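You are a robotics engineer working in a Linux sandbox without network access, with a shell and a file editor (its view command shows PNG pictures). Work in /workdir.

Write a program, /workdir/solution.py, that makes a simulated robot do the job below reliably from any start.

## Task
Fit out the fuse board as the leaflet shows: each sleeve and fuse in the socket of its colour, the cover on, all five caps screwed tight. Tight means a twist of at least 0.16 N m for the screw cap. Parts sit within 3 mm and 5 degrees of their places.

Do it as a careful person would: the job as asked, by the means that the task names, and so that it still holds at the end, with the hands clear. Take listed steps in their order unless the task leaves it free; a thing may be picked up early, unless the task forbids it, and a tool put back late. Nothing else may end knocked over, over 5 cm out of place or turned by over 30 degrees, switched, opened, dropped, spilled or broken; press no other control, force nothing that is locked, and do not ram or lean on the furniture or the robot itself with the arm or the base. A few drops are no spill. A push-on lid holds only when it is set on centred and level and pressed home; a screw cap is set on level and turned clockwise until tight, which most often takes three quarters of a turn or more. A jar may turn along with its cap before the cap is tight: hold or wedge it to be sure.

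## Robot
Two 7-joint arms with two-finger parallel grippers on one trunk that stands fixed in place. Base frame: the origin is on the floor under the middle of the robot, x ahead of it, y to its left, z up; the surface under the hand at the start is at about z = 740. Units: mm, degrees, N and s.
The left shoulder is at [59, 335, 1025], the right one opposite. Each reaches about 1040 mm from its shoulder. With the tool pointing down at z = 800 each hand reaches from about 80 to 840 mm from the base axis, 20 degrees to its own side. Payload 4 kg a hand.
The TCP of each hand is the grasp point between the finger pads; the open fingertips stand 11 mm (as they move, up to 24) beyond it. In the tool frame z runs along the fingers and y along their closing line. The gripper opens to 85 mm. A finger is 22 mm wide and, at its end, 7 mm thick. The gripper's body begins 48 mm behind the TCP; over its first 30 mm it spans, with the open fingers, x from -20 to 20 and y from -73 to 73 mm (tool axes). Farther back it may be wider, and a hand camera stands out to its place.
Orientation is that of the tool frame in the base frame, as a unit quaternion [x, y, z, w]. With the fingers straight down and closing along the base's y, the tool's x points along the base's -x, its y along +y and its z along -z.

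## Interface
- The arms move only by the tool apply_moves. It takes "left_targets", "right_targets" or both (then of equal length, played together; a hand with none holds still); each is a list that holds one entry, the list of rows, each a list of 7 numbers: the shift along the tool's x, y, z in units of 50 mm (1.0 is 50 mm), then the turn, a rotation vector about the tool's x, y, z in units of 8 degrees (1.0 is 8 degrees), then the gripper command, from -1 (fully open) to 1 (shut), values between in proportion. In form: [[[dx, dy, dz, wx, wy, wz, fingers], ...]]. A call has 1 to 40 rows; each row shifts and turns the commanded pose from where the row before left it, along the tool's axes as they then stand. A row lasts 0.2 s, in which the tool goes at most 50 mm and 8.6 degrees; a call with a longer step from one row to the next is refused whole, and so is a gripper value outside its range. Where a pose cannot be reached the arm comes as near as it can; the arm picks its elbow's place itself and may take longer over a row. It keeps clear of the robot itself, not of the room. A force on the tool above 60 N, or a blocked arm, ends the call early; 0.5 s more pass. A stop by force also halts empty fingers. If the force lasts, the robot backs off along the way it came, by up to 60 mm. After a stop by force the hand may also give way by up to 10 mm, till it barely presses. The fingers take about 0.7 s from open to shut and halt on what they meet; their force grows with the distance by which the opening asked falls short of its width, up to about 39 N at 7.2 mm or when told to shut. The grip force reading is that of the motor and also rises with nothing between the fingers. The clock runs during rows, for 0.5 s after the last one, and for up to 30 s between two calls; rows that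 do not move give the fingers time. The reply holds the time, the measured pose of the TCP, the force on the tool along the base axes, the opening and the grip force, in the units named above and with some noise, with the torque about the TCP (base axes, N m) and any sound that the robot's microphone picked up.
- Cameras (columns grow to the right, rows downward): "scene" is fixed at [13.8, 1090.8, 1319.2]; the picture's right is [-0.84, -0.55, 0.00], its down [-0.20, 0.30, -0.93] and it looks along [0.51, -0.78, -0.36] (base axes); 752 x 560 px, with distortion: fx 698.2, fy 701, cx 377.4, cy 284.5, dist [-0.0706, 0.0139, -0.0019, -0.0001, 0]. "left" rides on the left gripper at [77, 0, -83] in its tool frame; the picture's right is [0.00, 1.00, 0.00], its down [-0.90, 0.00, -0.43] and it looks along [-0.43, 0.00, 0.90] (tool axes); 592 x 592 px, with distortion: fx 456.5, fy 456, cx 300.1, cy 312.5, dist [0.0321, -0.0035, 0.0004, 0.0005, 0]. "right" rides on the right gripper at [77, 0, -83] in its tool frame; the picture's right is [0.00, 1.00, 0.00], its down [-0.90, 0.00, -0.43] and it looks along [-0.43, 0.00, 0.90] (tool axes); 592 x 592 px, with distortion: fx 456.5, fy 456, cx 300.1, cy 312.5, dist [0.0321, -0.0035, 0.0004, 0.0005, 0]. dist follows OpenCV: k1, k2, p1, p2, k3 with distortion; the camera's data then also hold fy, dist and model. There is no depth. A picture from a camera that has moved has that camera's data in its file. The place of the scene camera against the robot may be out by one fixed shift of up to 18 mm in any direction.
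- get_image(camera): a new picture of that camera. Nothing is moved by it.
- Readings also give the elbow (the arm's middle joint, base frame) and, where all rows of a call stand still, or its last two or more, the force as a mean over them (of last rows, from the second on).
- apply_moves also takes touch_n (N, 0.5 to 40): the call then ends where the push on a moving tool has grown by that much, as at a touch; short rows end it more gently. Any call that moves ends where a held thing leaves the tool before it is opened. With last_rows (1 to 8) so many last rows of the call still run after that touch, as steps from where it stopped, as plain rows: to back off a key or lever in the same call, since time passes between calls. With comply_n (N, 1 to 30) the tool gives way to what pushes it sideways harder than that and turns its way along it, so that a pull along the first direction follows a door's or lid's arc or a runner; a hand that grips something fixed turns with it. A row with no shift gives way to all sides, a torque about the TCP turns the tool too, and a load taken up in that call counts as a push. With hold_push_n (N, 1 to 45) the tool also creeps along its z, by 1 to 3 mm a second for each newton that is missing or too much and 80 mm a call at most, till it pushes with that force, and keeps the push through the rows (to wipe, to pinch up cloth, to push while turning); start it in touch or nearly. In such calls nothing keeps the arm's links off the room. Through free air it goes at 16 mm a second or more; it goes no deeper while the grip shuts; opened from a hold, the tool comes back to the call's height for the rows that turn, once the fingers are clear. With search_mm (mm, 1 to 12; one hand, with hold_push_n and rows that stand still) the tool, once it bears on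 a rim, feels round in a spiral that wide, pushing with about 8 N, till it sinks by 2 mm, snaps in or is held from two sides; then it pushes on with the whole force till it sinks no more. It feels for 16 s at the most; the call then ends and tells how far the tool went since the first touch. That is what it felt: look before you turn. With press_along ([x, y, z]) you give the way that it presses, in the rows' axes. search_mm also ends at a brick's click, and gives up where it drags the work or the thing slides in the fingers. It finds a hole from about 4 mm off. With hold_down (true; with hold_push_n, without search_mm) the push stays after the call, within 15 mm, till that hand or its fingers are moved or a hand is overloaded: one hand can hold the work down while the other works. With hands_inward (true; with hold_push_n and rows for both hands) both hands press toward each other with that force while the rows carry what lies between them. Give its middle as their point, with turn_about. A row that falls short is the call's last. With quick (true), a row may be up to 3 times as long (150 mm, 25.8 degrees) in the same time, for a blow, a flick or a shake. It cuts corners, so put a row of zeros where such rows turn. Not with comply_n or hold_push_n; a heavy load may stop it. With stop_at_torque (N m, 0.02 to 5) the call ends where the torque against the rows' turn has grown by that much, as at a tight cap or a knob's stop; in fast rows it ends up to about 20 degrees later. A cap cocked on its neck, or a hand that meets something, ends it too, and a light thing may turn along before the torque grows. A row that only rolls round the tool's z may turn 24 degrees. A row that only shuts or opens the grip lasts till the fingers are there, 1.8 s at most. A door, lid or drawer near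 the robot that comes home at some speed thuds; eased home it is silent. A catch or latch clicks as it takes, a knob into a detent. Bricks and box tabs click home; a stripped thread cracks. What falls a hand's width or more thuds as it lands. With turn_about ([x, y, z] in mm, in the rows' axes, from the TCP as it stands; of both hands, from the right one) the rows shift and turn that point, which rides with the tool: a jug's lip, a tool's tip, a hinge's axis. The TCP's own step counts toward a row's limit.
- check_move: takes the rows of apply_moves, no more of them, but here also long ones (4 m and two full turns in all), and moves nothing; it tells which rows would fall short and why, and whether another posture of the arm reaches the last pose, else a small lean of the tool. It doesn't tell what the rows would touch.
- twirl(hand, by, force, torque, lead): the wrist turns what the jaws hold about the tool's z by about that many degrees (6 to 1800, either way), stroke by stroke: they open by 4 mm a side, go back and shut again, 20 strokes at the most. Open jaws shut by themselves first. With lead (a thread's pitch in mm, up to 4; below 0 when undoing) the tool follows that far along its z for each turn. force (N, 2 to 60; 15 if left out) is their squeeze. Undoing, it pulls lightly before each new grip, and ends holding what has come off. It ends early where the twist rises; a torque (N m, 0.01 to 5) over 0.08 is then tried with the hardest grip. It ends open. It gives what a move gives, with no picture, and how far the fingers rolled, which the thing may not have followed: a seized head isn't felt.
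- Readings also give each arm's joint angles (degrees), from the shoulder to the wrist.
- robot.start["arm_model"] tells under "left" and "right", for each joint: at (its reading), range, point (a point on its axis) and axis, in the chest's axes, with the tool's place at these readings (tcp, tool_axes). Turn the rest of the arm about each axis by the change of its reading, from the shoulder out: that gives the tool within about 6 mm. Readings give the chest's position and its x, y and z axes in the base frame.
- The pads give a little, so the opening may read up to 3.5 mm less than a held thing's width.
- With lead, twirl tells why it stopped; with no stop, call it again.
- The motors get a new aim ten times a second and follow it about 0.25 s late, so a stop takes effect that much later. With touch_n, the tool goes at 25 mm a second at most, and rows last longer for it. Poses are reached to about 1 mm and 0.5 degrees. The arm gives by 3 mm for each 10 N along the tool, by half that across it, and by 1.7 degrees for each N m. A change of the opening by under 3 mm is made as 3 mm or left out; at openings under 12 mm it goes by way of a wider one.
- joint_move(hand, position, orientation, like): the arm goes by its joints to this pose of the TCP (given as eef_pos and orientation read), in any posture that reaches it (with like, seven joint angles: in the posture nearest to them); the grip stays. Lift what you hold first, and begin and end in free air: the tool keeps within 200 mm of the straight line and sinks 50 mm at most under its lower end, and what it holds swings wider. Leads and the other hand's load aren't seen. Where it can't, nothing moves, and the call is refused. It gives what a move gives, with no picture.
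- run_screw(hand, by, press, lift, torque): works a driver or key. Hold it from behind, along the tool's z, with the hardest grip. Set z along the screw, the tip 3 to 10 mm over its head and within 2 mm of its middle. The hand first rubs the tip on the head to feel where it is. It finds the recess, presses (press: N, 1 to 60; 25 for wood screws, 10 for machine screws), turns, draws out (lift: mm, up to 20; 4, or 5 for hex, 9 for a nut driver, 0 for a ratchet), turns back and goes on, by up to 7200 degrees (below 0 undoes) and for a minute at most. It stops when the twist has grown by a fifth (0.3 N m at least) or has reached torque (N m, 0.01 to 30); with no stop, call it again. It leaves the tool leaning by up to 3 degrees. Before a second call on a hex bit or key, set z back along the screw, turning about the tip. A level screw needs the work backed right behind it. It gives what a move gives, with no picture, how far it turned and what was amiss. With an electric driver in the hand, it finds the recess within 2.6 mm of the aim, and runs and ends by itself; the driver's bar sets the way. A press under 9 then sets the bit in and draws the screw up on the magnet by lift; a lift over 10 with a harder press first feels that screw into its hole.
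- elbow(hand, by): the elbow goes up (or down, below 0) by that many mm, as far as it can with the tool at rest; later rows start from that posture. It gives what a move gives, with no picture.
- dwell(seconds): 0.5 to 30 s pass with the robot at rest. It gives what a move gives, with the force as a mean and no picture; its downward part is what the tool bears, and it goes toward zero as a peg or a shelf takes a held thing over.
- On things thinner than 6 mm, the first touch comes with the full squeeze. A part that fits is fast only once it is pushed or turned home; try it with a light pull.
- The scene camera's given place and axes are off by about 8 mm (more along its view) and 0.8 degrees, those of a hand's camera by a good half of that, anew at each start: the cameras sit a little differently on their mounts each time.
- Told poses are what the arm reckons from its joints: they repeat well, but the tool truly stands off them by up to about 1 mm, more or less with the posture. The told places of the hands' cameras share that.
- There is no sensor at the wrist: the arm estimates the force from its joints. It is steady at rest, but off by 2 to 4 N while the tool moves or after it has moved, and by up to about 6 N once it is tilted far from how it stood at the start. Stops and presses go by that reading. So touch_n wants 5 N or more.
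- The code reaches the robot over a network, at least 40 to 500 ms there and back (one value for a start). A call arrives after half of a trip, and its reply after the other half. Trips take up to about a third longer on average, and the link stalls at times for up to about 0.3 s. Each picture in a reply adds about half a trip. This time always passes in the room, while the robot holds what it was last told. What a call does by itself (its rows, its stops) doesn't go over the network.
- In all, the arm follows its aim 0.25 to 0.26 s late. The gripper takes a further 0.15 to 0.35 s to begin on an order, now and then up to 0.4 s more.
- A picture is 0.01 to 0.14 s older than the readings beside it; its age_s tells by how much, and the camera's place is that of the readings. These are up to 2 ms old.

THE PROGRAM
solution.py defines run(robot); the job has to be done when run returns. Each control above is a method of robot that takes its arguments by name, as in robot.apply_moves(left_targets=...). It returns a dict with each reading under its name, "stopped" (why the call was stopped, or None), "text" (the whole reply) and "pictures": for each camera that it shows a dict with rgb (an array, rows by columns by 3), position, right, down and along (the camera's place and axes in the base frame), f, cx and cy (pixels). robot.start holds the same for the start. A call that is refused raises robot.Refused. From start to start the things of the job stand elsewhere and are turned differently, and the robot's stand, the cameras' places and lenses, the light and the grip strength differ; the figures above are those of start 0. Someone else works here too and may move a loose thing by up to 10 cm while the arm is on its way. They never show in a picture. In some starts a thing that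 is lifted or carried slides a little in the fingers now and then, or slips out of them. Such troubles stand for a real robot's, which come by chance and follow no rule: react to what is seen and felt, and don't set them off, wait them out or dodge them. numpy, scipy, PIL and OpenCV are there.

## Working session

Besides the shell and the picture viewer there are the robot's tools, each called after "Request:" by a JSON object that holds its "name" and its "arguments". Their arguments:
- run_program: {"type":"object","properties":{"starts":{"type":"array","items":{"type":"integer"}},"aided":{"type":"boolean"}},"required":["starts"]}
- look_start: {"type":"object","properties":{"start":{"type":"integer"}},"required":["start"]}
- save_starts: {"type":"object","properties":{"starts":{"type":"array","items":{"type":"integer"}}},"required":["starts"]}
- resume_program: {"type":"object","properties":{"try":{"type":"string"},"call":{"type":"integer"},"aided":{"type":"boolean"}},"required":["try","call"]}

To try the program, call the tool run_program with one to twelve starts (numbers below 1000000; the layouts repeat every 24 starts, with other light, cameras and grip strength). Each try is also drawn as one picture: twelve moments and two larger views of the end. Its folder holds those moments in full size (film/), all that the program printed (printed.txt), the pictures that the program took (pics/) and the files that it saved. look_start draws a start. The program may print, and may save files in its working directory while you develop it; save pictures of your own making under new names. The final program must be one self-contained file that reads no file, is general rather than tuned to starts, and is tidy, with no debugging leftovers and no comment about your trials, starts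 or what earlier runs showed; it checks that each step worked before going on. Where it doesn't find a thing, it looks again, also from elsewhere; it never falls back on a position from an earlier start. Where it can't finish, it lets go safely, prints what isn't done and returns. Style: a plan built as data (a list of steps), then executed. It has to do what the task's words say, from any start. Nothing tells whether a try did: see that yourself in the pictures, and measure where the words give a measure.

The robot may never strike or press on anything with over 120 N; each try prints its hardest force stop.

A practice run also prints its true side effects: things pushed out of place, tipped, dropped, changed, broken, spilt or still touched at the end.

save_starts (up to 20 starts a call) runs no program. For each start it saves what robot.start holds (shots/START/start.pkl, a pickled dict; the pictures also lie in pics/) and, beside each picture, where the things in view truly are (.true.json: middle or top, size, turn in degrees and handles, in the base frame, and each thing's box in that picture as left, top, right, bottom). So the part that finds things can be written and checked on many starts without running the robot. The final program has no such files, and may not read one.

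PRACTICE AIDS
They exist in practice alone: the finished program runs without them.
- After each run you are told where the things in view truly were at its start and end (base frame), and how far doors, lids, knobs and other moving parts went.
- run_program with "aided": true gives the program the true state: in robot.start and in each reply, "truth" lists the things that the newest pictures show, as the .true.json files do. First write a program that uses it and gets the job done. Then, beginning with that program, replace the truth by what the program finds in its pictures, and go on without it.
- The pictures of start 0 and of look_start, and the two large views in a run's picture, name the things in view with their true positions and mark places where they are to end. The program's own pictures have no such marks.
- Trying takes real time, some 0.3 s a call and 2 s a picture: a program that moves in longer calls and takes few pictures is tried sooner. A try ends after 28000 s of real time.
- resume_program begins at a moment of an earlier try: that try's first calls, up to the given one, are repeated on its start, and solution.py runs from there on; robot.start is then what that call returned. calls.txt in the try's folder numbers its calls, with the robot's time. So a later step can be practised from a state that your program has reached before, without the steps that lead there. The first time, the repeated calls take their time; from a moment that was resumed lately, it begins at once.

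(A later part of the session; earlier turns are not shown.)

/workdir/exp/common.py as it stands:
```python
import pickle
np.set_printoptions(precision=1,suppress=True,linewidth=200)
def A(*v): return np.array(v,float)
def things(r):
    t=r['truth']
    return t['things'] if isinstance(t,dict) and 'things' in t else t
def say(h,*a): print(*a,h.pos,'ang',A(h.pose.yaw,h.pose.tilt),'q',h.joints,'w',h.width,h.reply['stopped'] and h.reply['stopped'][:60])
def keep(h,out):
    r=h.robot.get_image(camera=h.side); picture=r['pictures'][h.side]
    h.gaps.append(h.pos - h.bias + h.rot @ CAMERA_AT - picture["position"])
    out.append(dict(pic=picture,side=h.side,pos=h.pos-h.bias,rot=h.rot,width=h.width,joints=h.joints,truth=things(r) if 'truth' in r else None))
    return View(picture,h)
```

```bash
cd /workdir; cat src/a_base.py src/b_arm.py
```

```text
"""Fit out a fuse board: gauge sleeves, cover, fuses and screw caps, in the leaflet's order.

Lengths are in mm and angles in degrees, in the robot's base frame unless said otherwise.
"""
import itertools
from dataclasses import dataclass, replace
from functools import lru_cache

import cv2
import numpy as np
from scipy import ndimage
from scipy.optimize import least_squares
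from scipy.spatial.transform import Rotation

TABLE = 740.0
AREA = np.array([[200.0, -760.0], [1160.0, 760.0]])     # the part of the table that is watched
UP = np.array([0.0, 0.0, 1.0])
LEVEL = np.eye(3)[:2]


class Trouble(Exception):
    """Something did not go as intended; the text says what."""


def turn(vector):
    """The rotation matrix of a rotation vector."""
    return Rotation.from_rotvec(vector, degrees=True).as_matrix()


def turn_vector(matrix):
    return Rotation.from_matrix(matrix).as_rotvec(degrees=True)


def norm(vector):
    return np.linalg.norm(vector, axis=-1)


def unit(vector):
    return vector / np.maximum(norm(vector), 1e-9)[..., None]


def wrap(angle):
    return (angle + 180.0) % 360.0 - 180.0


def heading(angle):
    """The level unit vector that points at this angle."""
    angle = np.radians(angle)
    return np.stack([np.cos(angle), np.sin(angle), 0.0 * angle], -1)


def bearing(vector):
    return float(np.degrees(np.arctan2(vector[1], vector[0])))


def angle_between(a, b):
    return float(np.degrees(np.arccos(np.clip(a @ b, -1.0, 1.0))))


def box(x, y, z):
    """The corners of a box with these ranges."""
    return np.array(list(itertools.product(x, y, z)), float)


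def circle(radius, count, z=0.0):
    return radius * heading((np.arange(count) + 0.5) * 360.0 / count) + UP * z


# --------------------------------------------------------------------------- the gripper

CAMERA_AT = np.array([77.0, 0.0, -83.0])
OPEN = 85.0
PAD = 11.0          # half a finger's width


def fingertip(width):
    """How far the fingertips stand beyond the TCP at this opening."""
    return 11.0 + 0.95 * (np.sqrt(57.15 ** 2 - (max(width, 21.0) / 2 - 4.9) ** 2) - 43.0)


def finger_boxes(width):
    """The x, y and z ranges, in the tool frame, of the boxes that the two fingers fill."""
    inner, tip = width / 2, fingertip(width)
    one = [((-PAD, PAD), (inner, inner + 7), (tip - 38, tip)),
           ((-8, 8), (inner + 7, inner + 14), (tip - 40, tip - 4)),
           ((-19, 19), (min(inner + 4, 20), inner + 22), (tip - 60, tip - 38)),
           ((-15, 15), (inner + 22, inner + 33), (tip - 70, tip - 41))]
    return one + [(x, (-y[1], -y[0]), z) for x, y, z in one]


def box_points(boxes, spacing):
    """Points all over the faces of boxes that are given by their ranges."""
    grids = [box(*(np.linspace(low, high, int((high - low) // spacing) + 2) for low, high in ranges))
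             for ranges in boxes]
    return np.vstack([grid[((grid == grid.min(0)) | (grid == grid.max(0))).any(1)] for grid in grids])


@lru_cache(maxsize=None)
def finger_points(*widths):
    return box_points([ranges for width in widths for ranges in finger_boxes(width)], 8.0)


BODY = np.vstack([      # points on the gripper's body, its camera and the wrist
    box_points([((-22, 22), (-45, 45), (-100, -46)), ((-17, 17), (-75, 75), (-90, -57)),
                ((-56, -30), (-19, 19), (-119, -79)), ((66, 100), (-24, 24), (-116, -76)),
                ((30, 80), (-48, 48), (-190, -110))], 16.0),
    *(circle(47.0, 16, z) for z in np.arange(-98.0, -330.0, -20.0))])


@dataclass
class Pose:
    """A tool pose whose closing line is level.

    At tilt 0 the fingers point down and the camera stands out toward yaw; a positive tilt
    swings the fingers toward yaw.
    """
    pos: np.ndarray
    yaw: float
    tilt: float = 0.0

    @property
    def rot(self):
        cy, sy = np.cos(np.radians(self.yaw)), np.sin(np.radians(self.yaw))
        ct, st = np.cos(np.radians(self.tilt)), np.sin(np.radians(self.tilt))
        return np.array([[cy * ct, sy, cy * st], [sy * ct, -cy, sy * st], [st, 0.0, -ct]])

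    @staticmethod
    def of(pos, rot):
        return Pose(np.array(pos, float), bearing([-rot[1, 1], rot[0, 1]]), bearing([-rot[2, 2], rot[2, 0]]))

    def carries(self, points):
        return self.pos + points @ self.rot.T

    def moved(self, shift):
        return replace(self, pos=self.pos + shift)

    def at_height(self, z):
        return replace(self, pos=np.array([self.pos[0], self.pos[1], z]))


class Terrain:
    """How high things stand on the table, as maps in which they are widened by each of MARGINS."""
    MARGINS = (2, 5, 10)
    LOOSE = TABLE + 56.0        # a loose part that was put somewhere unseen stays below this

    def __init__(self, solids):
        self.maps = np.full((len(self.MARGINS), *(AREA[1] - AREA[0]).astype(int)), TABLE, np.float32)
        for points in sorted(solids, key=lambda points: points[:, 2].max()):
            hull = cv2.convexHull(np.rint(points[:, :2] - AREA[0])[:, ::-1].astype(np.int32))
            for heights, margin in zip(self.maps, self.MARGINS):
                cv2.fillConvexPoly(heights, hull, float(points[:, 2].max()))
                cv2.polylines(heights, [hull], True, float(points[:, 2].max()), 2 * margin)

    def heights(self, points):
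        x, y = np.clip((points[:, :2] - AREA[0] + 0.5).astype(int), 0, np.array(self.maps.shape[1:]) - 1).T
        return self.maps[:, x, y]

    def headroom(self, points, floor=TABLE):
        """By how much these points clear each of the maps."""
        return (points[:, 2] - np.maximum(self.heights(points), floor)).min(1)


# ------------------------------------------------------------------------------ the arms

ELBOW_UP = [0, 30, 0, 85, 0, 65, 0]
JOINT_LIMITS = np.array([[-165, -118, -110, 16, -125, -113, -168], [165, 118, 110, 143, 125, 113, 168]])
UPPER_ARM, FOREARM, WRIST = 420.8, 314.4, 309.5


class Arm:
    """The geometry of one arm, to foresee what it reaches and how it follows a path."""

    def __init__(self, start, side):
        model = start["arm_model"][side]
        self.rest, self.axes = np.array(model["at"]), unit(np.array(model["axis"]))
        self.points = np.array(model["point"]) + start["chest position"]
        self.tcp = np.array(model["tcp"]) + start["chest position"]
        self.tool = Rotation.from_quat(start[side + "_orientation"]).as_matrix()
        self.shoulder = self.points[1]
        side_sign = np.sign(self.shoulder[1])
        self.home = Pose(np.array([480.0, 620.0 * side_sign, 980.0]), 20.0 * side_sign)

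    def outward(self, pos):
        return bearing(pos - self.shoulder)

    def roll(self, pose):
        """How far the tool is turned away from the direction in which the arm reaches out."""
        return wrap(pose.yaw - self.outward(pose.pos))

    def strain(self, pose):
        """How awkward a pose is with the elbow up: from 0 (easy) to over 1 (out of reach)."""
        along = pose.rot[:, 2]
        reach = pose.pos - WRIST * along - self.shoulder
        distance = norm(reach)
        if not 290.0 < distance < 724.0:
            return 9.0
        ahead = (UPPER_ARM ** 2 - FOREARM ** 2 + distance ** 2) / (2 * distance)
        raised = unit(UP - reach * reach[2] / distance ** 2)
        elbow = ahead * reach / distance + np.sqrt(UPPER_ARM ** 2 - ahead ** 2) * raised
        bend = angle_between(unit(reach - elbow), along)
        return max((distance - 600.0) / 125.0, (400.0 - distance) / 115.0, (bend - 60.0) / 52.0,
                   (abs(self.roll(pose)) - 60.0) / 120.0, 0.0)

    def forward(self, joints):
        """The tool's position and rotation, and their rates per joint (in metres and radians)."""
        rot, shift, points, axes = np.eye(3), np.zeros(3), [], []
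        for point, axis, step in zip(self.points, self.axes, turn(self.axes * (joints - self.rest)[:, None])):
            points.append(rot @ point + shift)
            axes.append(rot @ axis)
            rot = rot @ step
            shift = points[-1] - rot @ point
        pos = rot @ self.tcp + shift
        return pos, rot @ self.tool, np.vstack([np.cross(axes, pos - points).T / 1000.0, np.transpose(axes)])

    def follow(self, joints, poses):
        """The joints after these poses, by least motion; None if one would whip round or reach its limit."""
        low, high = np.minimum(JOINT_LIMITS[0], joints - 1.0), np.maximum(JOINT_LIMITS[1], joints + 1.0)
        for pose in poses:
            before = joints
            for share in (0.5, 1.0, 1.0):
                pos, rot, rates = self.forward(joints)
                gap = np.append((pose.pos - pos) / 1000.0, np.radians(turn_vector(pose.rot @ rot.T)))
                step = rates.T @ np.linalg.solve(rates @ rates.T + 1e-5 * np.eye(6), gap)
                joints = joints + share * np.degrees(step)
            if norm(gap) > 0.02 or np.abs(joints - before).max() > 24.0 or ((joints < low) | (joints > high)).any():
                return None
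        return joints

    def track(self, waypoints, step=40.0):
        """Poses, one a row, on straight lines through the waypoints; the wrist never turns past its back."""
        poses = []
        for start, end in zip(waypoints, waypoints[1:]):
            yaw = self.roll(end) - self.roll(start) + wrap(self.outward(end.pos) - self.outward(start.pos))
            tilt, shift = end.tilt - start.tilt, end.pos - start.pos
            count = int(np.ceil(max(norm(shift) / step, np.hypot(yaw, tilt) / min(step, 7.5)) - 1e-6))
            poses += [Pose(start.pos + shift * k / count, start.yaw + yaw * k / count, start.tilt + tilt * k / count)
                      for k in range(1, count + 1)]
        return poses or waypoints[-1:]

    def ways_out(self, pose):
        """Ways from a pose to easier ones: none, stood upright, or squared up and then stood upright."""
        out = self.outward(pose.pos)
        easy = self.shoulder + heading(out) * np.clip(norm((pose.pos - self.shoulder)[:2]), 470.0, 600.0)
        return [[pose], [pose, Pose(easy, pose.yaw)], [pose, replace(pose, yaw=out), Pose(easy, out)]]

    def route(self, joints, start, goal, terrain, width, load=()):
        """Poses that lead up, across and down to the goal, and the joints then; None if there is no way."""
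        bulk = np.vstack([BODY, finger_points(round(width)), *load])
        ways = sorted(itertools.product(self.ways_out(start), self.ways_out(goal)), key=lambda way: len(sum(way, [])))
        for first, last in ways:
            across = [pose.at_height(TABLE) for pose in first + last[::-1]]
            room = min(terrain.headroom(pose.carries(bulk), terrain.LOOSE)[-1]
                       for pose in across[:1] + self.track(across, 25.0))
            lowest = max(TABLE + 10.0 - room, min(start.pos[2], goal.pos[2]))
            for height in (lowest, lowest + 70.0) if room > -260.0 else ():
                across = [pose.at_height(height) for pose in across]
                ends = [pose.at_height(max(height, pose.pos[2])) for pose in (start, goal)]
                poses = self.track([start, ends[0]] + across[1:-1] + [ends[1], goal])
                after = self.follow(joints, poses)
                if after is not None:
                    return poses, after
        return None


class Hand:
    """One arm at work: its readings, the pose it was last told, its moves and its camera."""

    def __init__(self, robot, side):
        self.robot, self.side, self.arm = robot, side, Arm(robot.start, side)
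        self.opening = OPEN
        self.mount = np.zeros(6)    # how the camera sits off its told place: shift and turn
        self.bias = np.zeros(3)     # how the arm stands off its told place
        self.gains = np.ones(3)     # the camera's white balance
        self.gaps = []              # from the camera's told place to the one that goes with the told TCP
        self.take(robot.start)
        self.home_joints = self.joints

    def take(self, reply, aim=None):
        """Note the readings. The aim counts as the commanded pose only if the arm got there."""
        self.reply = reply
        self.pos = reply[self.side + "_eef_pos"] + self.bias
        self.rot = Rotation.from_quat(reply[self.side + "_orientation"]).as_matrix()
        self.joints = np.array(reply[self.side + "_joint angles"])
        self.width = reply[self.side + "_grip_width"]
        self.aim = (aim.pos, aim.rot) if aim and self.is_at(aim, 4.0) else (self.pos, self.rot)

    def is_at(self, pose, slack):
        return norm(pose.pos - self.pos) < slack and norm(turn_vector(pose.rot.T @ self.rot)) < slack / 2

    @property
    def pose(self):
        return Pose.of(*self.aim)

    def rows(self, poses):
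        pos, rot = self.aim
        fingers = float(np.clip(1.0 - 2 * self.opening / OPEN, -1.0, 1.0))
        rows = []
        for pose in poses:
            shift, spin = rot.T @ (pose.pos - pos), turn_vector(rot.T @ pose.rot)
            rows.append([*(shift / 50.0).tolist(), *(spin / 8.0).tolist(), fingers])
            pos, rot = pose.pos, pose.rot
        return rows

    def play(self, poses, **options):
        """Go through these poses, one a row. Gives the reason if the move was stopped."""
        for first in range(0, len(poses), 40):
            part = poses[first:first + 40]
            reply = self.robot.apply_moves(**{self.side + "_targets": [self.rows(part)]}, **options)
            self.take(reply, None if reply["stopped"] else part[-1])
            if reply["stopped"]:
                return reply["stopped"]
            if not self.is_at(part[-1], 20.0):
                raise Trouble(f"the {self.side} arm fell short")
        return None

    def go(self, poses):
        """Go through these poses in free air and come to rest."""
        stopped = self.play(poses + poses[-1:] * 2)
        if stopped or not self.is_at(poses[-1], 6.0):
            raise Trouble(f"the {self.side} arm did not get there: {stopped or 'it fell short'}")

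    def move(self, *waypoints, step=40.0):
        self.go(self.arm.track([self.pose, *waypoints], step))

    def travel(self, goal, terrain, load=()):
        """Go to the goal over the top of things. A load is given as points in the tool frame."""
        route = self.arm.route(self.joints, self.pose, goal, terrain, self.width, load)
        if route is None and not len(load):
            self.park(terrain)
            route = self.arm.route(self.joints, self.pose, goal, terrain, self.width)
        if route is None:
            raise Trouble(f"the {self.side} arm has no way there")
        self.go(route[0])

    def joints_at(self, goal, terrain, width):
        """The joints that the empty hand would come to at the goal, from here or from home; or None."""
        route = (self.arm.route(self.joints, self.pose, goal, terrain, width)
                 or self.arm.route(self.home_joints, self.arm.home, goal, terrain, width))
        return route[1] if route else None

    def park(self, terrain):
        """Take the empty hand out of the way and leave the arm in its natural posture."""
        home = self.arm.home
        if not self.is_at(home, 10.0):
            route = self.arm.route(self.joints, self.pose, home, terrain, self.width)
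            if route:
                self.go(route[0])
            elif self.pos[2] < home.pos[2] - 30.0:
                back = heading(self.arm.outward(self.pos)) * max(norm((self.pos - self.arm.shoulder)[:2]) - 600.0, 0.0)
                self.move(self.pose.moved(UP * 70.0), self.pose.at_height(home.pos[2]).moved(-back))
        if not self.is_at(home, 10.0) or np.abs(self.joints[[2, 4]]).max() > 30.0:
            self.reposture(home)
        self.home_joints = self.joints

    def feel(self, goal, force=6.0, step=2.0):
        """Creep toward the goal till something is touched. Gives whether it was."""
        return bool(self.play(self.arm.track([self.pose, goal], step), touch_n=force))

    def wriggle(self):
        """Press down lightly and feel round till the held thing drops into its hole."""
        self.play([self.pose] * 3, hold_push_n=8.0, search_mm=4.0, press_along=(-UP @ self.rot).tolist())
        self.take(self.reply)

    def twirl(self, by, torque):
        """Turn what is between the fingers along its thread. Gives the reason if it was stopped."""
        self.take(self.robot.twirl(hand=self.side, by=by, force=15.0, torque=torque, lead=np.sign(by) * LEAD))
        return self.reply["stopped"]

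    def grip(self, opening):
        self.opening = opening
        self.play([self.pose] * 3)

    def reposture(self, pose):
        """Go to the pose by the joints, ending with the elbow up and the wrist unwound."""
        quaternion = Rotation.from_matrix(pose.rot).as_quat().tolist()
        self.take(self.robot.joint_move(hand=self.side, position=(pose.pos - self.bias).tolist(),
                                        orientation=quaternion, like=ELBOW_UP), pose)

    def look(self):
        picture = self.robot.get_image(camera=self.side)["pictures"][self.side]
        self.gaps.append(self.pos - self.bias + self.rot @ CAMERA_AT - picture["position"])
        return View(picture, self)
```

```bash
cd /workdir; cat src/f_world.py src/g_plan.py
```

```text
# ------------------------------------------------------------------ what is on the table

@dataclass
class Handling:
    """Where a kind of part is taken, measured along its axis from its middle; the first choices are the best."""
    flank: tuple        # the stretch that is as wide as the part
    levels: tuple       # the point that the fingers aim at
    depths: tuple       # how far the fingertips go past that point


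HANDLING = {"sleeve": Handling((-9.5, 9.5), (7.5, 2.0), (4.0, 1.0)),
            "cover": Handling((-75.0, 75.0), (0.0, 30.0, -30.0, 60.0, -60.0), (4.0, 0.0)),
            "fuse": Handling((-8.0, 19.0), (11.0, 5.0), (10.0, 6.0, 2.0)),
            "cap": Handling((-7.0, 20.0), (8.0, 14.0, 0.0), (11.0, 6.0))}


@dataclass(eq=False)
class Thing:
    """One thing; its position is None while it is not known where it is."""
    kind: str
    shape: Shape
    colour: str = None
    pos: np.ndarray = None
    axis: np.ndarray = None
    fitted: bool = False

    def bodies(self):
        return [] if self.pos is None else self.shape.bodies(self.pos, self.axis)


class World:
    """The board and the things around it, kept up to date from pictures."""
    FOUND, STILL_THERE = 0.27, 0.42         # the least scores for a find and for seeing a thing again

    def __init__(self, board, views):
        self.board = board
        grid = table_grid(0.0, 6.0)
        bare = np.any([view.plan_view(grid, "table") > 0.5 for view in views], 0)
        self.top = cv2.convexHull(max(blobs(ndimage.binary_opening(bare, iterations=3), grid), key=cv2.contourArea))
        plain_last = sorted(COLOURS, key=lambda colour: colour == "grey")
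        self.leaflet, self.rack = Thing("leaflet", leaflet()), Thing("rack", RACK)
        self.cover = Thing("cover", COVER)
        self.caps = [Thing("cap", CAP) for _ in COLOURS]
        self.fuses = {colour: Thing("fuse", fuse(colour), colour) for colour in plain_last}
        self.sleeves = {colour: Thing("sleeve", sleeve(colour), colour) for colour in plain_last}
        self.things = [self.leaflet, self.rack, self.cover, *self.caps, *self.fuses.values(), *self.sleeves.values()]

    def solids(self, things):
        return self.board.solids() + [body for thing in things for body in thing.bodies()]

    def terrain(self, but=None):
        return Terrain(self.solids(thing for thing in self.things if thing is not but))

    def lost(self):
        return [thing for thing in self.things if thing.pos is None]

    @staticmethod
    def hide(views, solids, above=3.0):
        """Blank out these solids in the views, for all that is not this much above them."""
        for view, solid in itertools.product(views, solids):
            if view.covers(solid.mean(0), norm(solid - solid.mean(0)).max()):
                view.mask(solid, solid[:, 2].max() + above, grow=2)

    def likely_cells(self, shape, views):
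        """Points on the table, or on what is fixed to it, near which the views show a shape's main tint."""
        grid = table_grid(shape.rests[0][0], shape.grain)
        tinted = np.zeros(grid.shape[:2], bool)
        for view in views:
            near = view.covers(grid, 0.0)
            tinted[near] |= view.plan_view(grid[near], TINTS[shape.tints[0]]) > 0.4
        cells = grid[ndimage.binary_dilation(tinted, iterations=int(np.ceil(12.0 / shape.grain)))]
        cells = cells[np.array([cv2.pointPolygonTest(self.top, cell[:2], True) for cell in cells]) > 12.0]
        ground = Terrain(self.solids(thing for thing in self.things if thing.fitted or thing is self.rack))
        cells[:, 2] = ground.heights(cells)[0]
        return cells

    def check(self, thing, views):
        """Measure a thing again if the views show its place; it is lost if it is not there."""
        views = [view for view in views if view.scale(thing.pos) > 0.9]
        if edge_match(thing.shape, thing.pos[None], thing.axis[None], views)[1] > 0.4:
            reach = min(3.0 * max(view.scale(thing.pos) for view in views), 9.0)
            pos, axis = fit_pose(thing.shape, thing.pos, thing.axis, views, 3.0 * LEVEL, 3.0 * UP, reach)
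            there = edge_match(thing.shape, pos[None], axis[None], views)[0] > self.STILL_THERE
            thing.pos, thing.axis = (pos, axis) if there else (None, None)

    def observe(self, views):
        """Check the things that the views should show, then look in them for those that are lost."""
        self.hide(views, self.solids(thing for thing in self.things if thing.fitted))
        for thing in self.things:
            if thing.pos is not None and not thing.fitted:
                if thing is not self.leaflet:
                    self.check(thing, views)
                self.hide(views, thing.bodies())
        for thing in self.lost():
            score, pos, axis = search(thing.shape, self.likely_cells(thing.shape, views), views)
            if score > self.FOUND:
                thing.pos, thing.axis = fit_pose(thing.shape, pos, axis, views, 3.0 * LEVEL, 3.0 * UP, 3.0)
                self.hide(views, thing.bodies())

    def height_over(self, part, place, view):
        """How far above its seat the view shows a part, upright in it; None if it is not there."""
        self.hide([view], self.solids(thing for thing in self.things if thing.fitted and thing is not part), -1.0)
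        tried = place.pos + UP * np.arange(-2.0, 18.0)[:, None]
        scores = edge_match(part.shape, tried, np.broadcast_to(place.axis, tried.shape), [view], 1.0)[0]
        shifts = np.diag([0.3, 0.3, 3.0])
        pos, axis = fit_pose(part.shape, tried[scores.argmax()], place.axis, [view], shifts, 2.0 * LEVEL, 5.0)
        there = edge_match(part.shape, pos[None], axis[None], [view])[0] > self.STILL_THERE
        return pos[2] - place.pos[2] if there and angle_between(axis, place.axis) < 12.0 else None


# -------------------------------------------------------------------- choosing the grips

HOVER = 62.0        # how far above its grip a hand stops to look
YAWS = np.arange(0.0, 360.0, 15.0)
TILTS = (0.0, 12.0, -12.0, 25.0, -25.0, 37.0, -35.0, 50.0, 60.0)


@dataclass
class Place:
    """Where a part is to be put, and how far above that it may be let go."""
    pos: np.ndarray
    axis: np.ndarray
    short: float = 2.0
    either_way: bool = False


@dataclass
class Hold:
    """How a part sits in the tool frame, and the openings at which it is held and let go."""
    pos: np.ndarray
    axis: np.ndarray
    width: float
    opening: float

    def in_room(self, hand):
        return hand.pos + hand.rot @ self.pos, hand.rot @ self.axis

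    def with_part_at(self, hand, pos, axis):
        """The hold as it is with the part in this pose; the fingers keep it in their middle."""
        return replace(self, pos=(pos - hand.pos) @ hand.rot * [1.0, 0.0, 1.0], axis=axis @ hand.rot)

    def placings(self, place):
        """The tool poses that put the part at a place."""
        lean, upright = bearing([-self.axis[2], self.axis[0]]), place.axis[2] > 0.5
        if abs(self.axis[1]) > 0.7:
            tilts = () if upright else (0.0, 25.0)
        else:
            tilts = (lean,) if upright else (wrap(lean - 90.0), wrap(lean + 90.0))
        for tilt in (tilt for tilt in tilts if -48.0 < tilt < 82.0):
            yaw = bearing(place.axis) - bearing(Pose(place.pos, 0.0, tilt).rot @ self.axis)
            for yaw in YAWS if upright else (yaw, yaw + 180.0)[:1 + place.either_way]:
                pose = Pose(place.pos + UP * place.short, yaw, tilt)
                yield pose.moved(-pose.rot @ self.pos)


@dataclass
class Move:
    """One hand takes a part at the pick pose and puts it at a place."""
    hand: Hand
    pick: Pose
    hold: Hold
    place: Place


class Planner:
    """Finds the next move that brings one part toward its seat, among the things as they stand now."""

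    def __init__(self, world, hands, part):
        self.hands, self.part, self.terrain = hands, part, world.terrain(but=part)

    def cost(self, hand, pose, hold):
        """How unwelcome a pose is for reach and room; infinite if it cannot be taken."""
        strain = max(hand.arm.strain(pose), hand.arm.strain(pose.moved(UP * HOVER)))
        if strain > 1.0:
            return np.inf
        room = self.terrain.headroom(pose.carries(finger_points(hold.width, hold.opening))) - 1.5
        if room[0] < 0.0:
            return np.inf
        body = self.terrain.headroom(pose.carries(BODY))[1:] - 6.0
        tight = 0.8 * (room[1] < 0.0) + 0.25 * (room[2] < 0.0) + 0.8 * (body[1] < 8.0)
        return np.inf if body[0] < 0.0 else 2.0 * strain ** 2 + tight + (pose.tilt / 60.0) ** 2

    def grips(self, pos, axis):
        """All ways to take the part in this pose: how much each is disliked, the tool's pose and the hold."""
        shape, handling = self.part.shape, HANDLING[self.part.kind]
        flank = pos + np.linspace(*handling.flank, 31)[:, None] * axis
        level = abs(axis[2]) < 0.7
        for yaw, tilt in itertools.product(bearing(axis) + YAWS[::6] if level else YAWS, TILTS):
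            rot = Pose(pos, yaw, tilt).rot
            by_ends = abs(rot[:, 1] @ axis) > 0.7
            width = shape.length if by_ends else 2 * shape.radius
            choices = (0.0,) if by_ends else handling.levels, handling.depths, (6.5, 3.5)
            for ranks in itertools.product(*(range(len(choice)) for choice in choices)) if width < 70.0 else ():
                along, depth, gap = (choice[rank] for choice, rank in zip(choices, ranks))
                pose = Pose(pos + along * axis - rot[:, 2] * (fingertip(width) - depth), yaw, tilt)
                x, _, z = ((flank - pose.pos) @ rot).T
                if np.max(fingertip(width) - z, where=np.abs(x) < PAD - 1.0, initial=0.0) > 3.9:
                    hold = Hold((pos - pose.pos) @ rot, axis @ rot, width, width + 2 * gap)
                    yield 0.35 * sum(ranks) + by_ends, pose, hold

    def picks(self, pos, axis):
        rated = [(dislike + self.cost(hand, pose, hold) + self.detour(hand, pose), hand, pose, hold)
                 for dislike, pose, hold in self.grips(pos, axis) for hand in self.hands]
        return sorted((pick for pick in rated if pick[0] < np.inf), key=lambda pick: pick[0])

    @staticmethod
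    def detour(hand, pose):
        return 0.0 if hand.is_at(pose.moved(UP * HOVER), 14.0) else 0.5

    def placings(self, hand, hold, place):
        rated = [(self.cost(hand, pose, hold), pose) for pose in hold.placings(place)]
        return sorted((placing for placing in rated if placing[0] < np.inf), key=lambda placing: placing[0])

    def load(self, hold):
        return self.part.shape.bodies(hold.pos, hold.axis, np.array([0.0, 0.0, -1.0]))

    def carry(self, hand, joints, start, hold, place):
        """The best pose to which the arm can really bring the held part for this place, or None."""
        def with_turn(placing):
            return placing[0] + min(abs(wrap(placing[1].yaw - start.yaw)) / 30.0, 0.3)

        for _, pose in sorted(self.placings(hand, hold, place), key=with_turn)[:5]:
            if hand.arm.route(joints, start, pose, self.terrain, hold.width, self.load(hold)):
                return pose
        return None

    def move(self, picks, place):
        """The best of these picks from which the part can be brought to a place, or None."""
        costs, options = {}, []
        for cost, hand, pose, hold in picks:
            key = hand, hold.opening, *np.round(hold.pos), *np.round(hold.axis, 1)
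            if key not in costs:
                costs[key] = min((cost for cost, _ in self.placings(hand, hold, place)), default=np.inf)
            if costs[key] < np.inf:
                options.append((cost + costs[key], hand, pose, hold))
        tried = set()
        for _, hand, pose, hold in sorted(options, key=lambda option: option[0]):
            if (hand, pose.yaw, pose.tilt) not in tried and len(tried) < 8:
                tried.add((hand, pose.yaw, pose.tilt))
                joints = hand.joints_at(pose, self.terrain, hold.opening)
                if joints is not None and self.carry(hand, joints, pose, hold, place):
                    return Move(hand, pose, hold, place)
        return None

    def stages(self):
        """Free places at which the part can be put down to be taken afresh, the handiest first."""
        shape = self.part.shape
        spots = box(np.arange(330.0, 640.0, 20.0), np.arange(-420.0, 421.0, 20.0), [TABLE])
        free = ndimage.distance_transform_edt(self.terrain.maps[0, ::4, ::4] <= TABLE) * 4.0
        room = free[tuple(((spots[:, :2] - AREA[0]) / 4.0).astype(int).T)] - shape.reach
        spots, room, chosen = spots[room > 15.0], room[room > 15.0], []
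        for middle in (0.0, -180.0, 180.0) if len(spots) else ():
            chosen.append(spots[np.argmin(norm(spots - [470.0, middle, TABLE]) - 3.0 * np.minimum(room, 55.0))])
        return [Place(spot + UP * height, axis) for height, axes in shape.rests[:2] for spot in chosen
                for axis in axes[::max(len(axes) // 6, 1)]]

    def move_aside(self):
        """A move that takes the part to a free place some way off, or None."""
        picks = self.picks(self.part.pos, self.part.axis)
        moves = (self.move(picks, stage) for stage in self.stages() if norm(stage.pos - self.part.pos) > 100.0)
        return next(filter(None, moves), None)

    def next_move(self, seat):
        """The first move of the shortest way to the seat, which has up to two stops on the table; or None."""
        picks = self.picks(self.part.pos, self.part.axis)
        move = self.move(picks, seat)
        if move or not picks:
            return move
        reached = []
        for stage in self.stages():
            move = self.move(picks, stage)
            if move:
                reached.append((move, self.picks(stage.pos, stage.axis)))
                if self.move(reached[-1][1], seat):
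                    return move
        for stage in self.stages() if reached else ():
            if self.move(self.picks(stage.pos, stage.axis), seat):
                for move, onward in reached:
                    if self.move(onward, stage):
                        return move
        return None
```

```bash
cd /workdir; cat src/h_job.py exp/log.py dev/build.py
```

```text
# ------------------------------------------------------------------------------- the job

LEAD = 3.6          # of the caps' thread
TORQUE = 0.35       # N m; tight is 0.16, and the rest is a margin
SCREWED = 9.0       # how far a cap goes down from being set on till it is tight
SURVEY = ((520, 480), (720, 480), (720, 160), (520, 160), (320, 160), (320, 480))
SEATS = {"sleeve": (26.5, 7.6), "cover": (22.2, 2.0), "fuse": (46.0, 3.0), "cap": (61.0, 3.0)}
# For each kind: the height of its middle when seated, and how far above that it may be let go.

PLAN = ([("seat", "sleeve", colour) for colour in COLOURS]
        + [("seat", "cover", None)]
        + [("seat", "fuse", colour) for colour in COLOURS]
        + [(action, "cap", colour) for colour in COLOURS for action in ("seat", "tighten")])


class Job:
    """Carries out the steps of the plan, one hand at a time."""

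    def __init__(self, robot):
        self.hands = [Hand(robot, side) for side in ("left", "right")]
        self.world = None
        self.surveys = 0
        self.part = None        # the part that is being worked on
        self.held = None        # while it is between the fingers: the hand and the hold

    def terrain(self):
        return self.world.terrain(but=self.part if self.held else None) if self.world else Terrain([])

    def go(self, hand, pose):
        """Bring an empty hand to a pose, with the other one out of its way."""
        terrain = self.terrain()
        for other in self.hands:
            if other is not hand:
                other.park(terrain)
        hand.travel(pose, terrain)

    # ---- looking

    def survey(self):
        """Pictures of the whole table from above, from other places each time."""
        shift, views = ((0, 0), (-30, 70), (25, -60))[self.surveys % 3], []
        self.surveys += 1
        for hand, (x, y) in itertools.product(self.hands, np.add(SURVEY, shift)):
            hand.opening = OPEN
            self.go(hand, Pose(np.array([x, y * np.sign(hand.arm.shoulder[1]), 1040.0]), 0.0, 25.0))
            views.append(hand.look())
        return views

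    def board_views(self, board):
        """Close pictures of the board from three sides, by each hand."""
        middle, views = board.at([-20.0, 0.0, 0.0]), []
        for hand, (roll, height) in itertools.product(self.hands, ((90.0, 150.0), (0.0, 110.0), (-90.0, 150.0))):
            out = hand.arm.outward(middle)
            beyond = max(norm((middle - hand.arm.shoulder)[:2]) - 670.0, 0.0)
            pos = middle - heading(out) * beyond + heading(out + roll) * abs(roll) / 3 + UP * height
            self.go(hand, Pose(pos, out + roll))
            views.append(hand.look())
        return views

    def begin(self):
        """Find the board, match the cameras to it and find the things around it."""
        for hand in self.hands:
            hand.reposture(hand.arm.home)
            hand.park(self.terrain())
        while self.world is None:
            try:
                views = self.survey()
                board = find_board(views)
                board = calibrate(self.hands, views + self.board_views(board), board)
                self.world = World(board, views)
                self.world.observe(views)
            except Trouble:
                if self.surveys >= 3:
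                    raise
        if self.world.lost():
            self.world.observe(self.survey())

    def look_around(self, hand):
        """Bring the things under a hand up to date, and the whole table if one of them is gone."""
        lost = self.world.lost()
        self.world.observe([hand.look()])
        if any(thing not in lost for thing in self.world.lost()):
            self.world.observe(self.survey())

    def look_at_held(self):
        """Measure how the part sits between the fingers. Gives whether it has slid."""
        (hand, hold), shape = self.held, self.part.shape
        view = hand.look()
        view.unmask(fingers=False)
        plane, closing = hand.rot[:, [0, 2]].T, hand.rot[:, 1]
        pos, axis = hold.in_room(hand)

        def score(pos, axis, blur):
            return edge_match(shape, pos, axis, [view], blur)[0]

        slides = box(range(-5, 6), range(-5, 6), range(-3, 4))
        _, *slid = climb(shape, *spread(pos[None], axis[None], 3.0 * plane, 8.0 * closing, slides), score, plane)
        turns = [2.0 * closing, 0.5 * UP]
        fits = [fit_pose(shape, *start, [view], plane, turns, 6.0) for start in ((pos, axis), slid)]
        scores = score(*map(np.array, zip(*fits)), 0.0) * [1.1, 1.0]
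        if scores.max() < 0.25:
            return False
        self.held = hand, hold.with_part_at(hand, *fits[scores.argmax()])
        return norm(self.held[1].pos - hold.pos) > 4.0 or angle_between(self.held[1].axis, hold.axis) > 6.0

    # ---- moving a part

    def seat_of(self, kind, colour):
        board, (height, short) = self.world.board, SEATS[kind]
        if kind == "cover":
            return Place(board.at(UP * height), heading(board.yaw + 90.0), short, either_way=True)
        return Place(board.socket(colour, height), UP, short)

    def choose(self, kind, colour, seat):
        """Decide which part to take and how. If none can be taken, it is one that stands in the way."""
        wanted = [thing for thing in self.world.things
                  if thing.kind == kind and thing.colour in (colour, None) and not thing.fitted]
        if all(part.pos is None for part in wanted):
            self.world.observe(self.survey())
        wanted = sorted((part for part in wanted if part.pos is not None),
                        key=lambda part: (part is not self.part, -part.pos[1]))
        for self.part in wanted:
            move = Planner(self.world, self.hands, self.part).next_move(seat)
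            if move:
                return move
        loose = [thing for thing in self.world.things
                 if thing.kind in HANDLING and thing.pos is not None and not thing.fitted]
        for part in wanted:
            for self.part in sorted(loose, key=lambda thing: norm(thing.pos - part.pos))[1:4]:
                move = Planner(self.world, self.hands, self.part).move_aside()
                if move and norm(self.part.pos - part.pos) < part.shape.reach + 120.0:
                    return move
        raise Trouble(f"the {kind} cannot be reached" if wanted else f"the {kind} is nowhere to be seen")

    def take(self, move):
        """Come down around the part and shut the fingers on it."""
        hand, hold = move.hand, move.hold
        hand.opening = hold.opening
        hand.move(move.pick.moved(UP * HOVER))
        if hand.feel(move.pick, force=9.0, step=5.0):
            raise Trouble(f"the fingers met something on their way to the {self.part.kind}")
        hand.grip(hold.width - 9.0)
        if abs(hand.width - hold.width + 1.0) > 2.8:
            raise Trouble(f"the fingers did not get a proper hold of the {self.part.kind}")
        self.held = hand, hold.with_part_at(hand, self.part.pos, self.part.axis)

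    def bring(self, places):
        """Hold the part over the first of these places that it can be put at. Gives that and the pose there."""
        hand, planner = self.held[0], Planner(self.world, self.hands, self.part)
        for _ in range(4):
            hold = self.held[1]
            options = ((place, planner.carry(hand, hand.joints, hand.pose, hold, place))
                       for place in places + planner.stages())
            place, pose = next((option for option in options if option[1]), (None, None))
            if pose is None:
                break
            load = planner.load(hold)
            room = planner.terrain.headroom(pose.carries(load[0]), Terrain.LOOSE)[0]
            hand.travel(pose.moved(UP * (10.0 - room)), planner.terrain, load)
            if not self.look_at_held():
                return place, min(self.held[1].placings(place), key=lambda new: norm(turn_vector(new.rot.T @ pose.rot)))
        raise Trouble(f"no place was found to put the {self.part.kind}")

    def lower(self, hand, pose, short):
        """Let the held part down till it bears. Gives whether the hand got as low as this pose."""
        near = pose.moved(UP * 16.0)
        if hand.feel(near, step=5.0):
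            return False
        hand.play([near] * 2)
        lag = (near.pos - hand.pos) * [1.0, 1.0, 0.0]
        hand.move(near.moved(lag))
        if hand.feel(pose.moved(lag - UP * (short + 2.0))) and hand.pos[2] > pose.pos[2]:
            hand.wriggle()
        return hand.pos[2] < pose.pos[2]

    def release(self):
        (hand, hold), self.held = self.held, None
        self.part.pos, self.part.axis = hold.in_room(hand)
        hand.grip(hold.opening)
        hand.move(hand.pose.moved(UP * HOVER))

    def put(self, wished):
        """Put the held part at the place wished for, else on a free one. Gives where it went."""
        for places in ([wished], [wished], [wished], [], []):
            place, pose = self.bring(places)
            if self.lower(self.held[0], pose, place.short):
                self.release()
                self.part.pos, self.part.axis = place.pos, place.axis
                return place
        raise Trouble(f"the {self.part.kind} could not be put down")

    def let_go(self):
        """After a trouble: set down what is held, and lift the hands clear."""
        if self.held:
            hand, hold = self.held
            if hand.width > hold.width - 4.0:
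                hand.feel(hand.pose.moved(UP * (TABLE + 8.0 - hold.in_room(hand)[0][2])), step=4.0)
            self.release()
            self.part.pos = None
        for hand in self.hands:
            if hand.pos[2] < TABLE + 130.0:
                hand.grip(max(hand.opening, hand.width + 7.0))
                hand.move(hand.pose.at_height(TABLE + 140.0))

    # ---- the steps

    def seat(self, kind, colour):
        """Get a part into its seat and see that it sits there."""
        seat, sighted, troubles = self.seat_of(kind, colour), None, 0
        for _ in range(30):
            try:
                move = self.choose(kind, colour, seat)
                hand, hover = move.hand, move.pick.moved(UP * HOVER)
                if sighted is not self.part or not hand.is_at(hover, 14.0):
                    hand.opening = move.hold.opening
                    self.go(hand, hover)
                    self.look_around(hand)
                    sighted = self.part
                    continue
                sighted = None
                self.take(move)
                if self.put(move.place) is seat:
                    height = self.world.height_over(self.part, seat, hand.look())
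                    self.part.fitted = height is not None and height < 4.0
                    if self.part.fitted:
                        return
                    self.part.pos = None if height is None else seat.pos + UP * height
                    raise Trouble(f"the {kind} does not sit in its place")
            except Trouble as trouble:
                print(f"Trying again: {trouble}.")
                sighted, troubles = None, troubles + 1
                self.let_go()
                if troubles > 6:
                    raise
        raise Trouble(f"the {kind} did not get into its place")

    def tighten(self, kind, colour):
        """Screw the cap that was just set on down till it is tight, and see that it is down."""
        cap, loose = self.part, self.seat_of(kind, colour)
        tight = Place(loose.pos - UP * SCREWED, UP)
        hand = min(self.hands, key=lambda hand: norm(loose.pos - hand.arm.shoulder))
        opening, height = 2 * CAP.radius + 12.0, SCREWED
        for _ in range(4):
            pose = Pose(tight.pos + UP * (CAP.length / 2 + height), hand.arm.outward(tight.pos))
            hand.opening = opening
            self.go(hand, pose.moved(UP * HOVER))
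            if hand.feel(pose, force=9.0, step=5.0):
                raise Trouble("the fingers met something on their way to the cap")
            hand.play([pose] * 2)
            hand.move(pose.moved(pose.pos - hand.pos))
            stopped = hand.twirl(1080.0, TORQUE)
            hand.grip(opening)
            hand.move(hand.pose.moved(UP * HOVER))
            height = self.world.height_over(cap, tight, hand.look())
            if height is None:
                raise Trouble("the cap is no longer on its socket")
            cap.pos = tight.pos + UP * height
            if stopped and "torque" in stopped and height < 3.0:
                return
        raise Trouble("the cap did not come tight")

    def finish(self):
        self.let_go()
        for hand in sorted(self.hands, key=lambda hand: hand.is_at(hand.arm.home, 10.0)):
            hand.park(self.terrain())


def run(robot):
    job, steps = Job(robot), list(PLAN)
    try:
        job.begin()
        while steps:
            action, kind, colour = steps[0]
            getattr(job, action)(kind, colour)
            del steps[0]
    except (Trouble, robot.Refused) as trouble:
        print(f"Stopped: {trouble}.")
    try:
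        job.finish()
    except (Trouble, robot.Refused) as trouble:
        print(f"The hands are not clear: {trouble}.")
    for action, kind, colour in steps:
        print(f"Not done: {action} the {kind}" + (f" at the {colour} socket." if colour else "."))
    if not steps:
        print("The fuse board is fitted out.")
# development logging only: wraps the job's methods and writes log.txt
import time as _time, traceback as _tb, resource as _res
_L=open('log.txt','w',buffering=1); _R={}
NAMES={'green':'six','red':'ten','grey':'sixteen','blue':'twenty','yellow':'twenty-five'}
def log(*a): print('%4d %5.0f'%(_R.get('n',0),_R.get('t',0)),*a,file=_L)
class _Proxy:
    def __init__(s,r): s._r=r; s.start=r.start; s.Refused=r.Refused
    def __getattr__(s,n):
        f=getattr(s._r,n)
        def g(**k):
            r=f(**k); _R['n']=_R.get('n',0)+1; _R['t']=r.get('time',_R.get('t',0))
            if n=='get_image' and 'truth' in r: _R['truth']=things(r)
            if r.get('stopped') and not ('touch_n' in k and 'touch' in r['stopped']): log('  STOP',n,r['stopped'][:170])
            for key in r:
                if 'sound' in key and r[key]: log('  SOUND',str(r[key])[:100])
            if 'search_mm' in k: log('  SEARCH',r['text'].split('\n')[-1][:200])
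            if n=='twirl': log('  twirl',r.get('fingers rolled'),r.get('strokes'),r[k['hand']+'_eef_pos'])
            return r
        return g
def _truth(part,pos):
    n={'cap':'screw cap','cover':'fuse cover','fuse':NAMES.get(part.colour,'')+' amp fuse','sleeve':'%s gauge sleeve'%part.colour}.get(part.kind)
    T=[t for t in _R.get('truth',[]) if t['name']==n]
    if not T or pos is None: return ''
    t=min(T,key=lambda t:norm(A(*t['centre'])-pos)); return 'err %s tilt %s'%(pos-A(*t['centre']),t['tilt'])
def _wrap(cls,name,after,before=None):
    f=getattr(cls,name)
    def g(s,*a,**k):
        b=before(s,*a) if before else None
        r=f(s,*a,**k); after(s,r,b,*a); return r
    setattr(cls,name,g)
def _nm(t): return '%s %s'%(t.colour or '',t.kind)
def _obs(s,r,b,views):
    for t,p in zip(s.things,b):
        if p is None and t.pos is not None and any(x is not None for x in b): log('  found',_nm(t),t.pos,t.axis)
        if p is not None and t.pos is None: log('  LOST',_nm(t),p)
        if p is not None and t.pos is not None and norm(p-t.pos)>4: log('  MOVED',_nm(t),p,t.pos)
    if len(views)>1: log('survey; lost:',[_nm(t) for t in s.lost()])
_wrap(World,'observe',_obs,lambda s,v:[t.pos for t in s.things])
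_wrap(Job,'take',lambda s,r,b,m:log('take',_nm(s.part),m.hand.side[0],s.part.pos,'yaw %.0f tilt %.0f open %.0f w %.1f'%(m.pick.yaw,m.pick.tilt,m.hold.opening,m.hand.width),'hold',s.held[1].pos,'lag',m.pick.pos-m.hand.pos,b),lambda s,m:_truth(s.part,s.part.pos))
_wrap(Job,'look_at_held',lambda s,r,b:log('  held','SLID' if r else '','d',s.held[1].pos-b.pos,'ang %.1f'%angle_between(s.held[1].axis,b.axis),'same' if s.held[1] is b else '','was',_truth(s.part,b.in_room(s.held[0])[0])),lambda s:s.held[1])
_wrap(Job,'lower',lambda s,r,b,h,p,sh:log('  lower','ok' if r else 'FAILED','yaw %.0f tilt %.0f'%(p.yaw,p.tilt),'at',p.pos,'off',h.pos-p.pos,'touch' if h.reply['stopped'] else ''))
_wrap(World,'height_over',lambda s,r,b,part,place,v:log('  height',None if r is None else round(r,1),_truth(part,place.pos)))
_wrap(Job,'let_go',lambda s,r,b:log('let_go'))
_run=run
def run(robot):
    import builtins; _p=builtins.print
    globals()['print']=lambda *a,**k:(_p(*a,**k) if k else (_p(*a),log('>>>',*a)))
    t=_time.time()
    try: _run(_Proxy(robot))
    finally: log('cpu %.0f real %.0f mem %d'%(_time.process_time(),_time.time()-t,_res.getrusage(0).ru_maxrss//1024))
import sys,glob
# usage: build.py [exp file] [letters]   -> solution.py
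exp=sys.argv[1] if len(sys.argv)>1 and sys.argv[1]!='-' else None
letters=sys.argv[2] if len(sys.argv)>2 else None
t=''.join(open(f).read() for f in sorted(glob.glob('/workdir/src/*.py')) if letters is None or f.split('/')[-1][0] in letters)
if exp: t+='\n'+open('/workdir/exp/common.py').read()+'\n'+open(exp).read()
open('/workdir/solution.py','w').write(t.rstrip('\n')+'\n'); compile(t,'solution.py','exec'); print('built',t.count('\n'),'lines')
```

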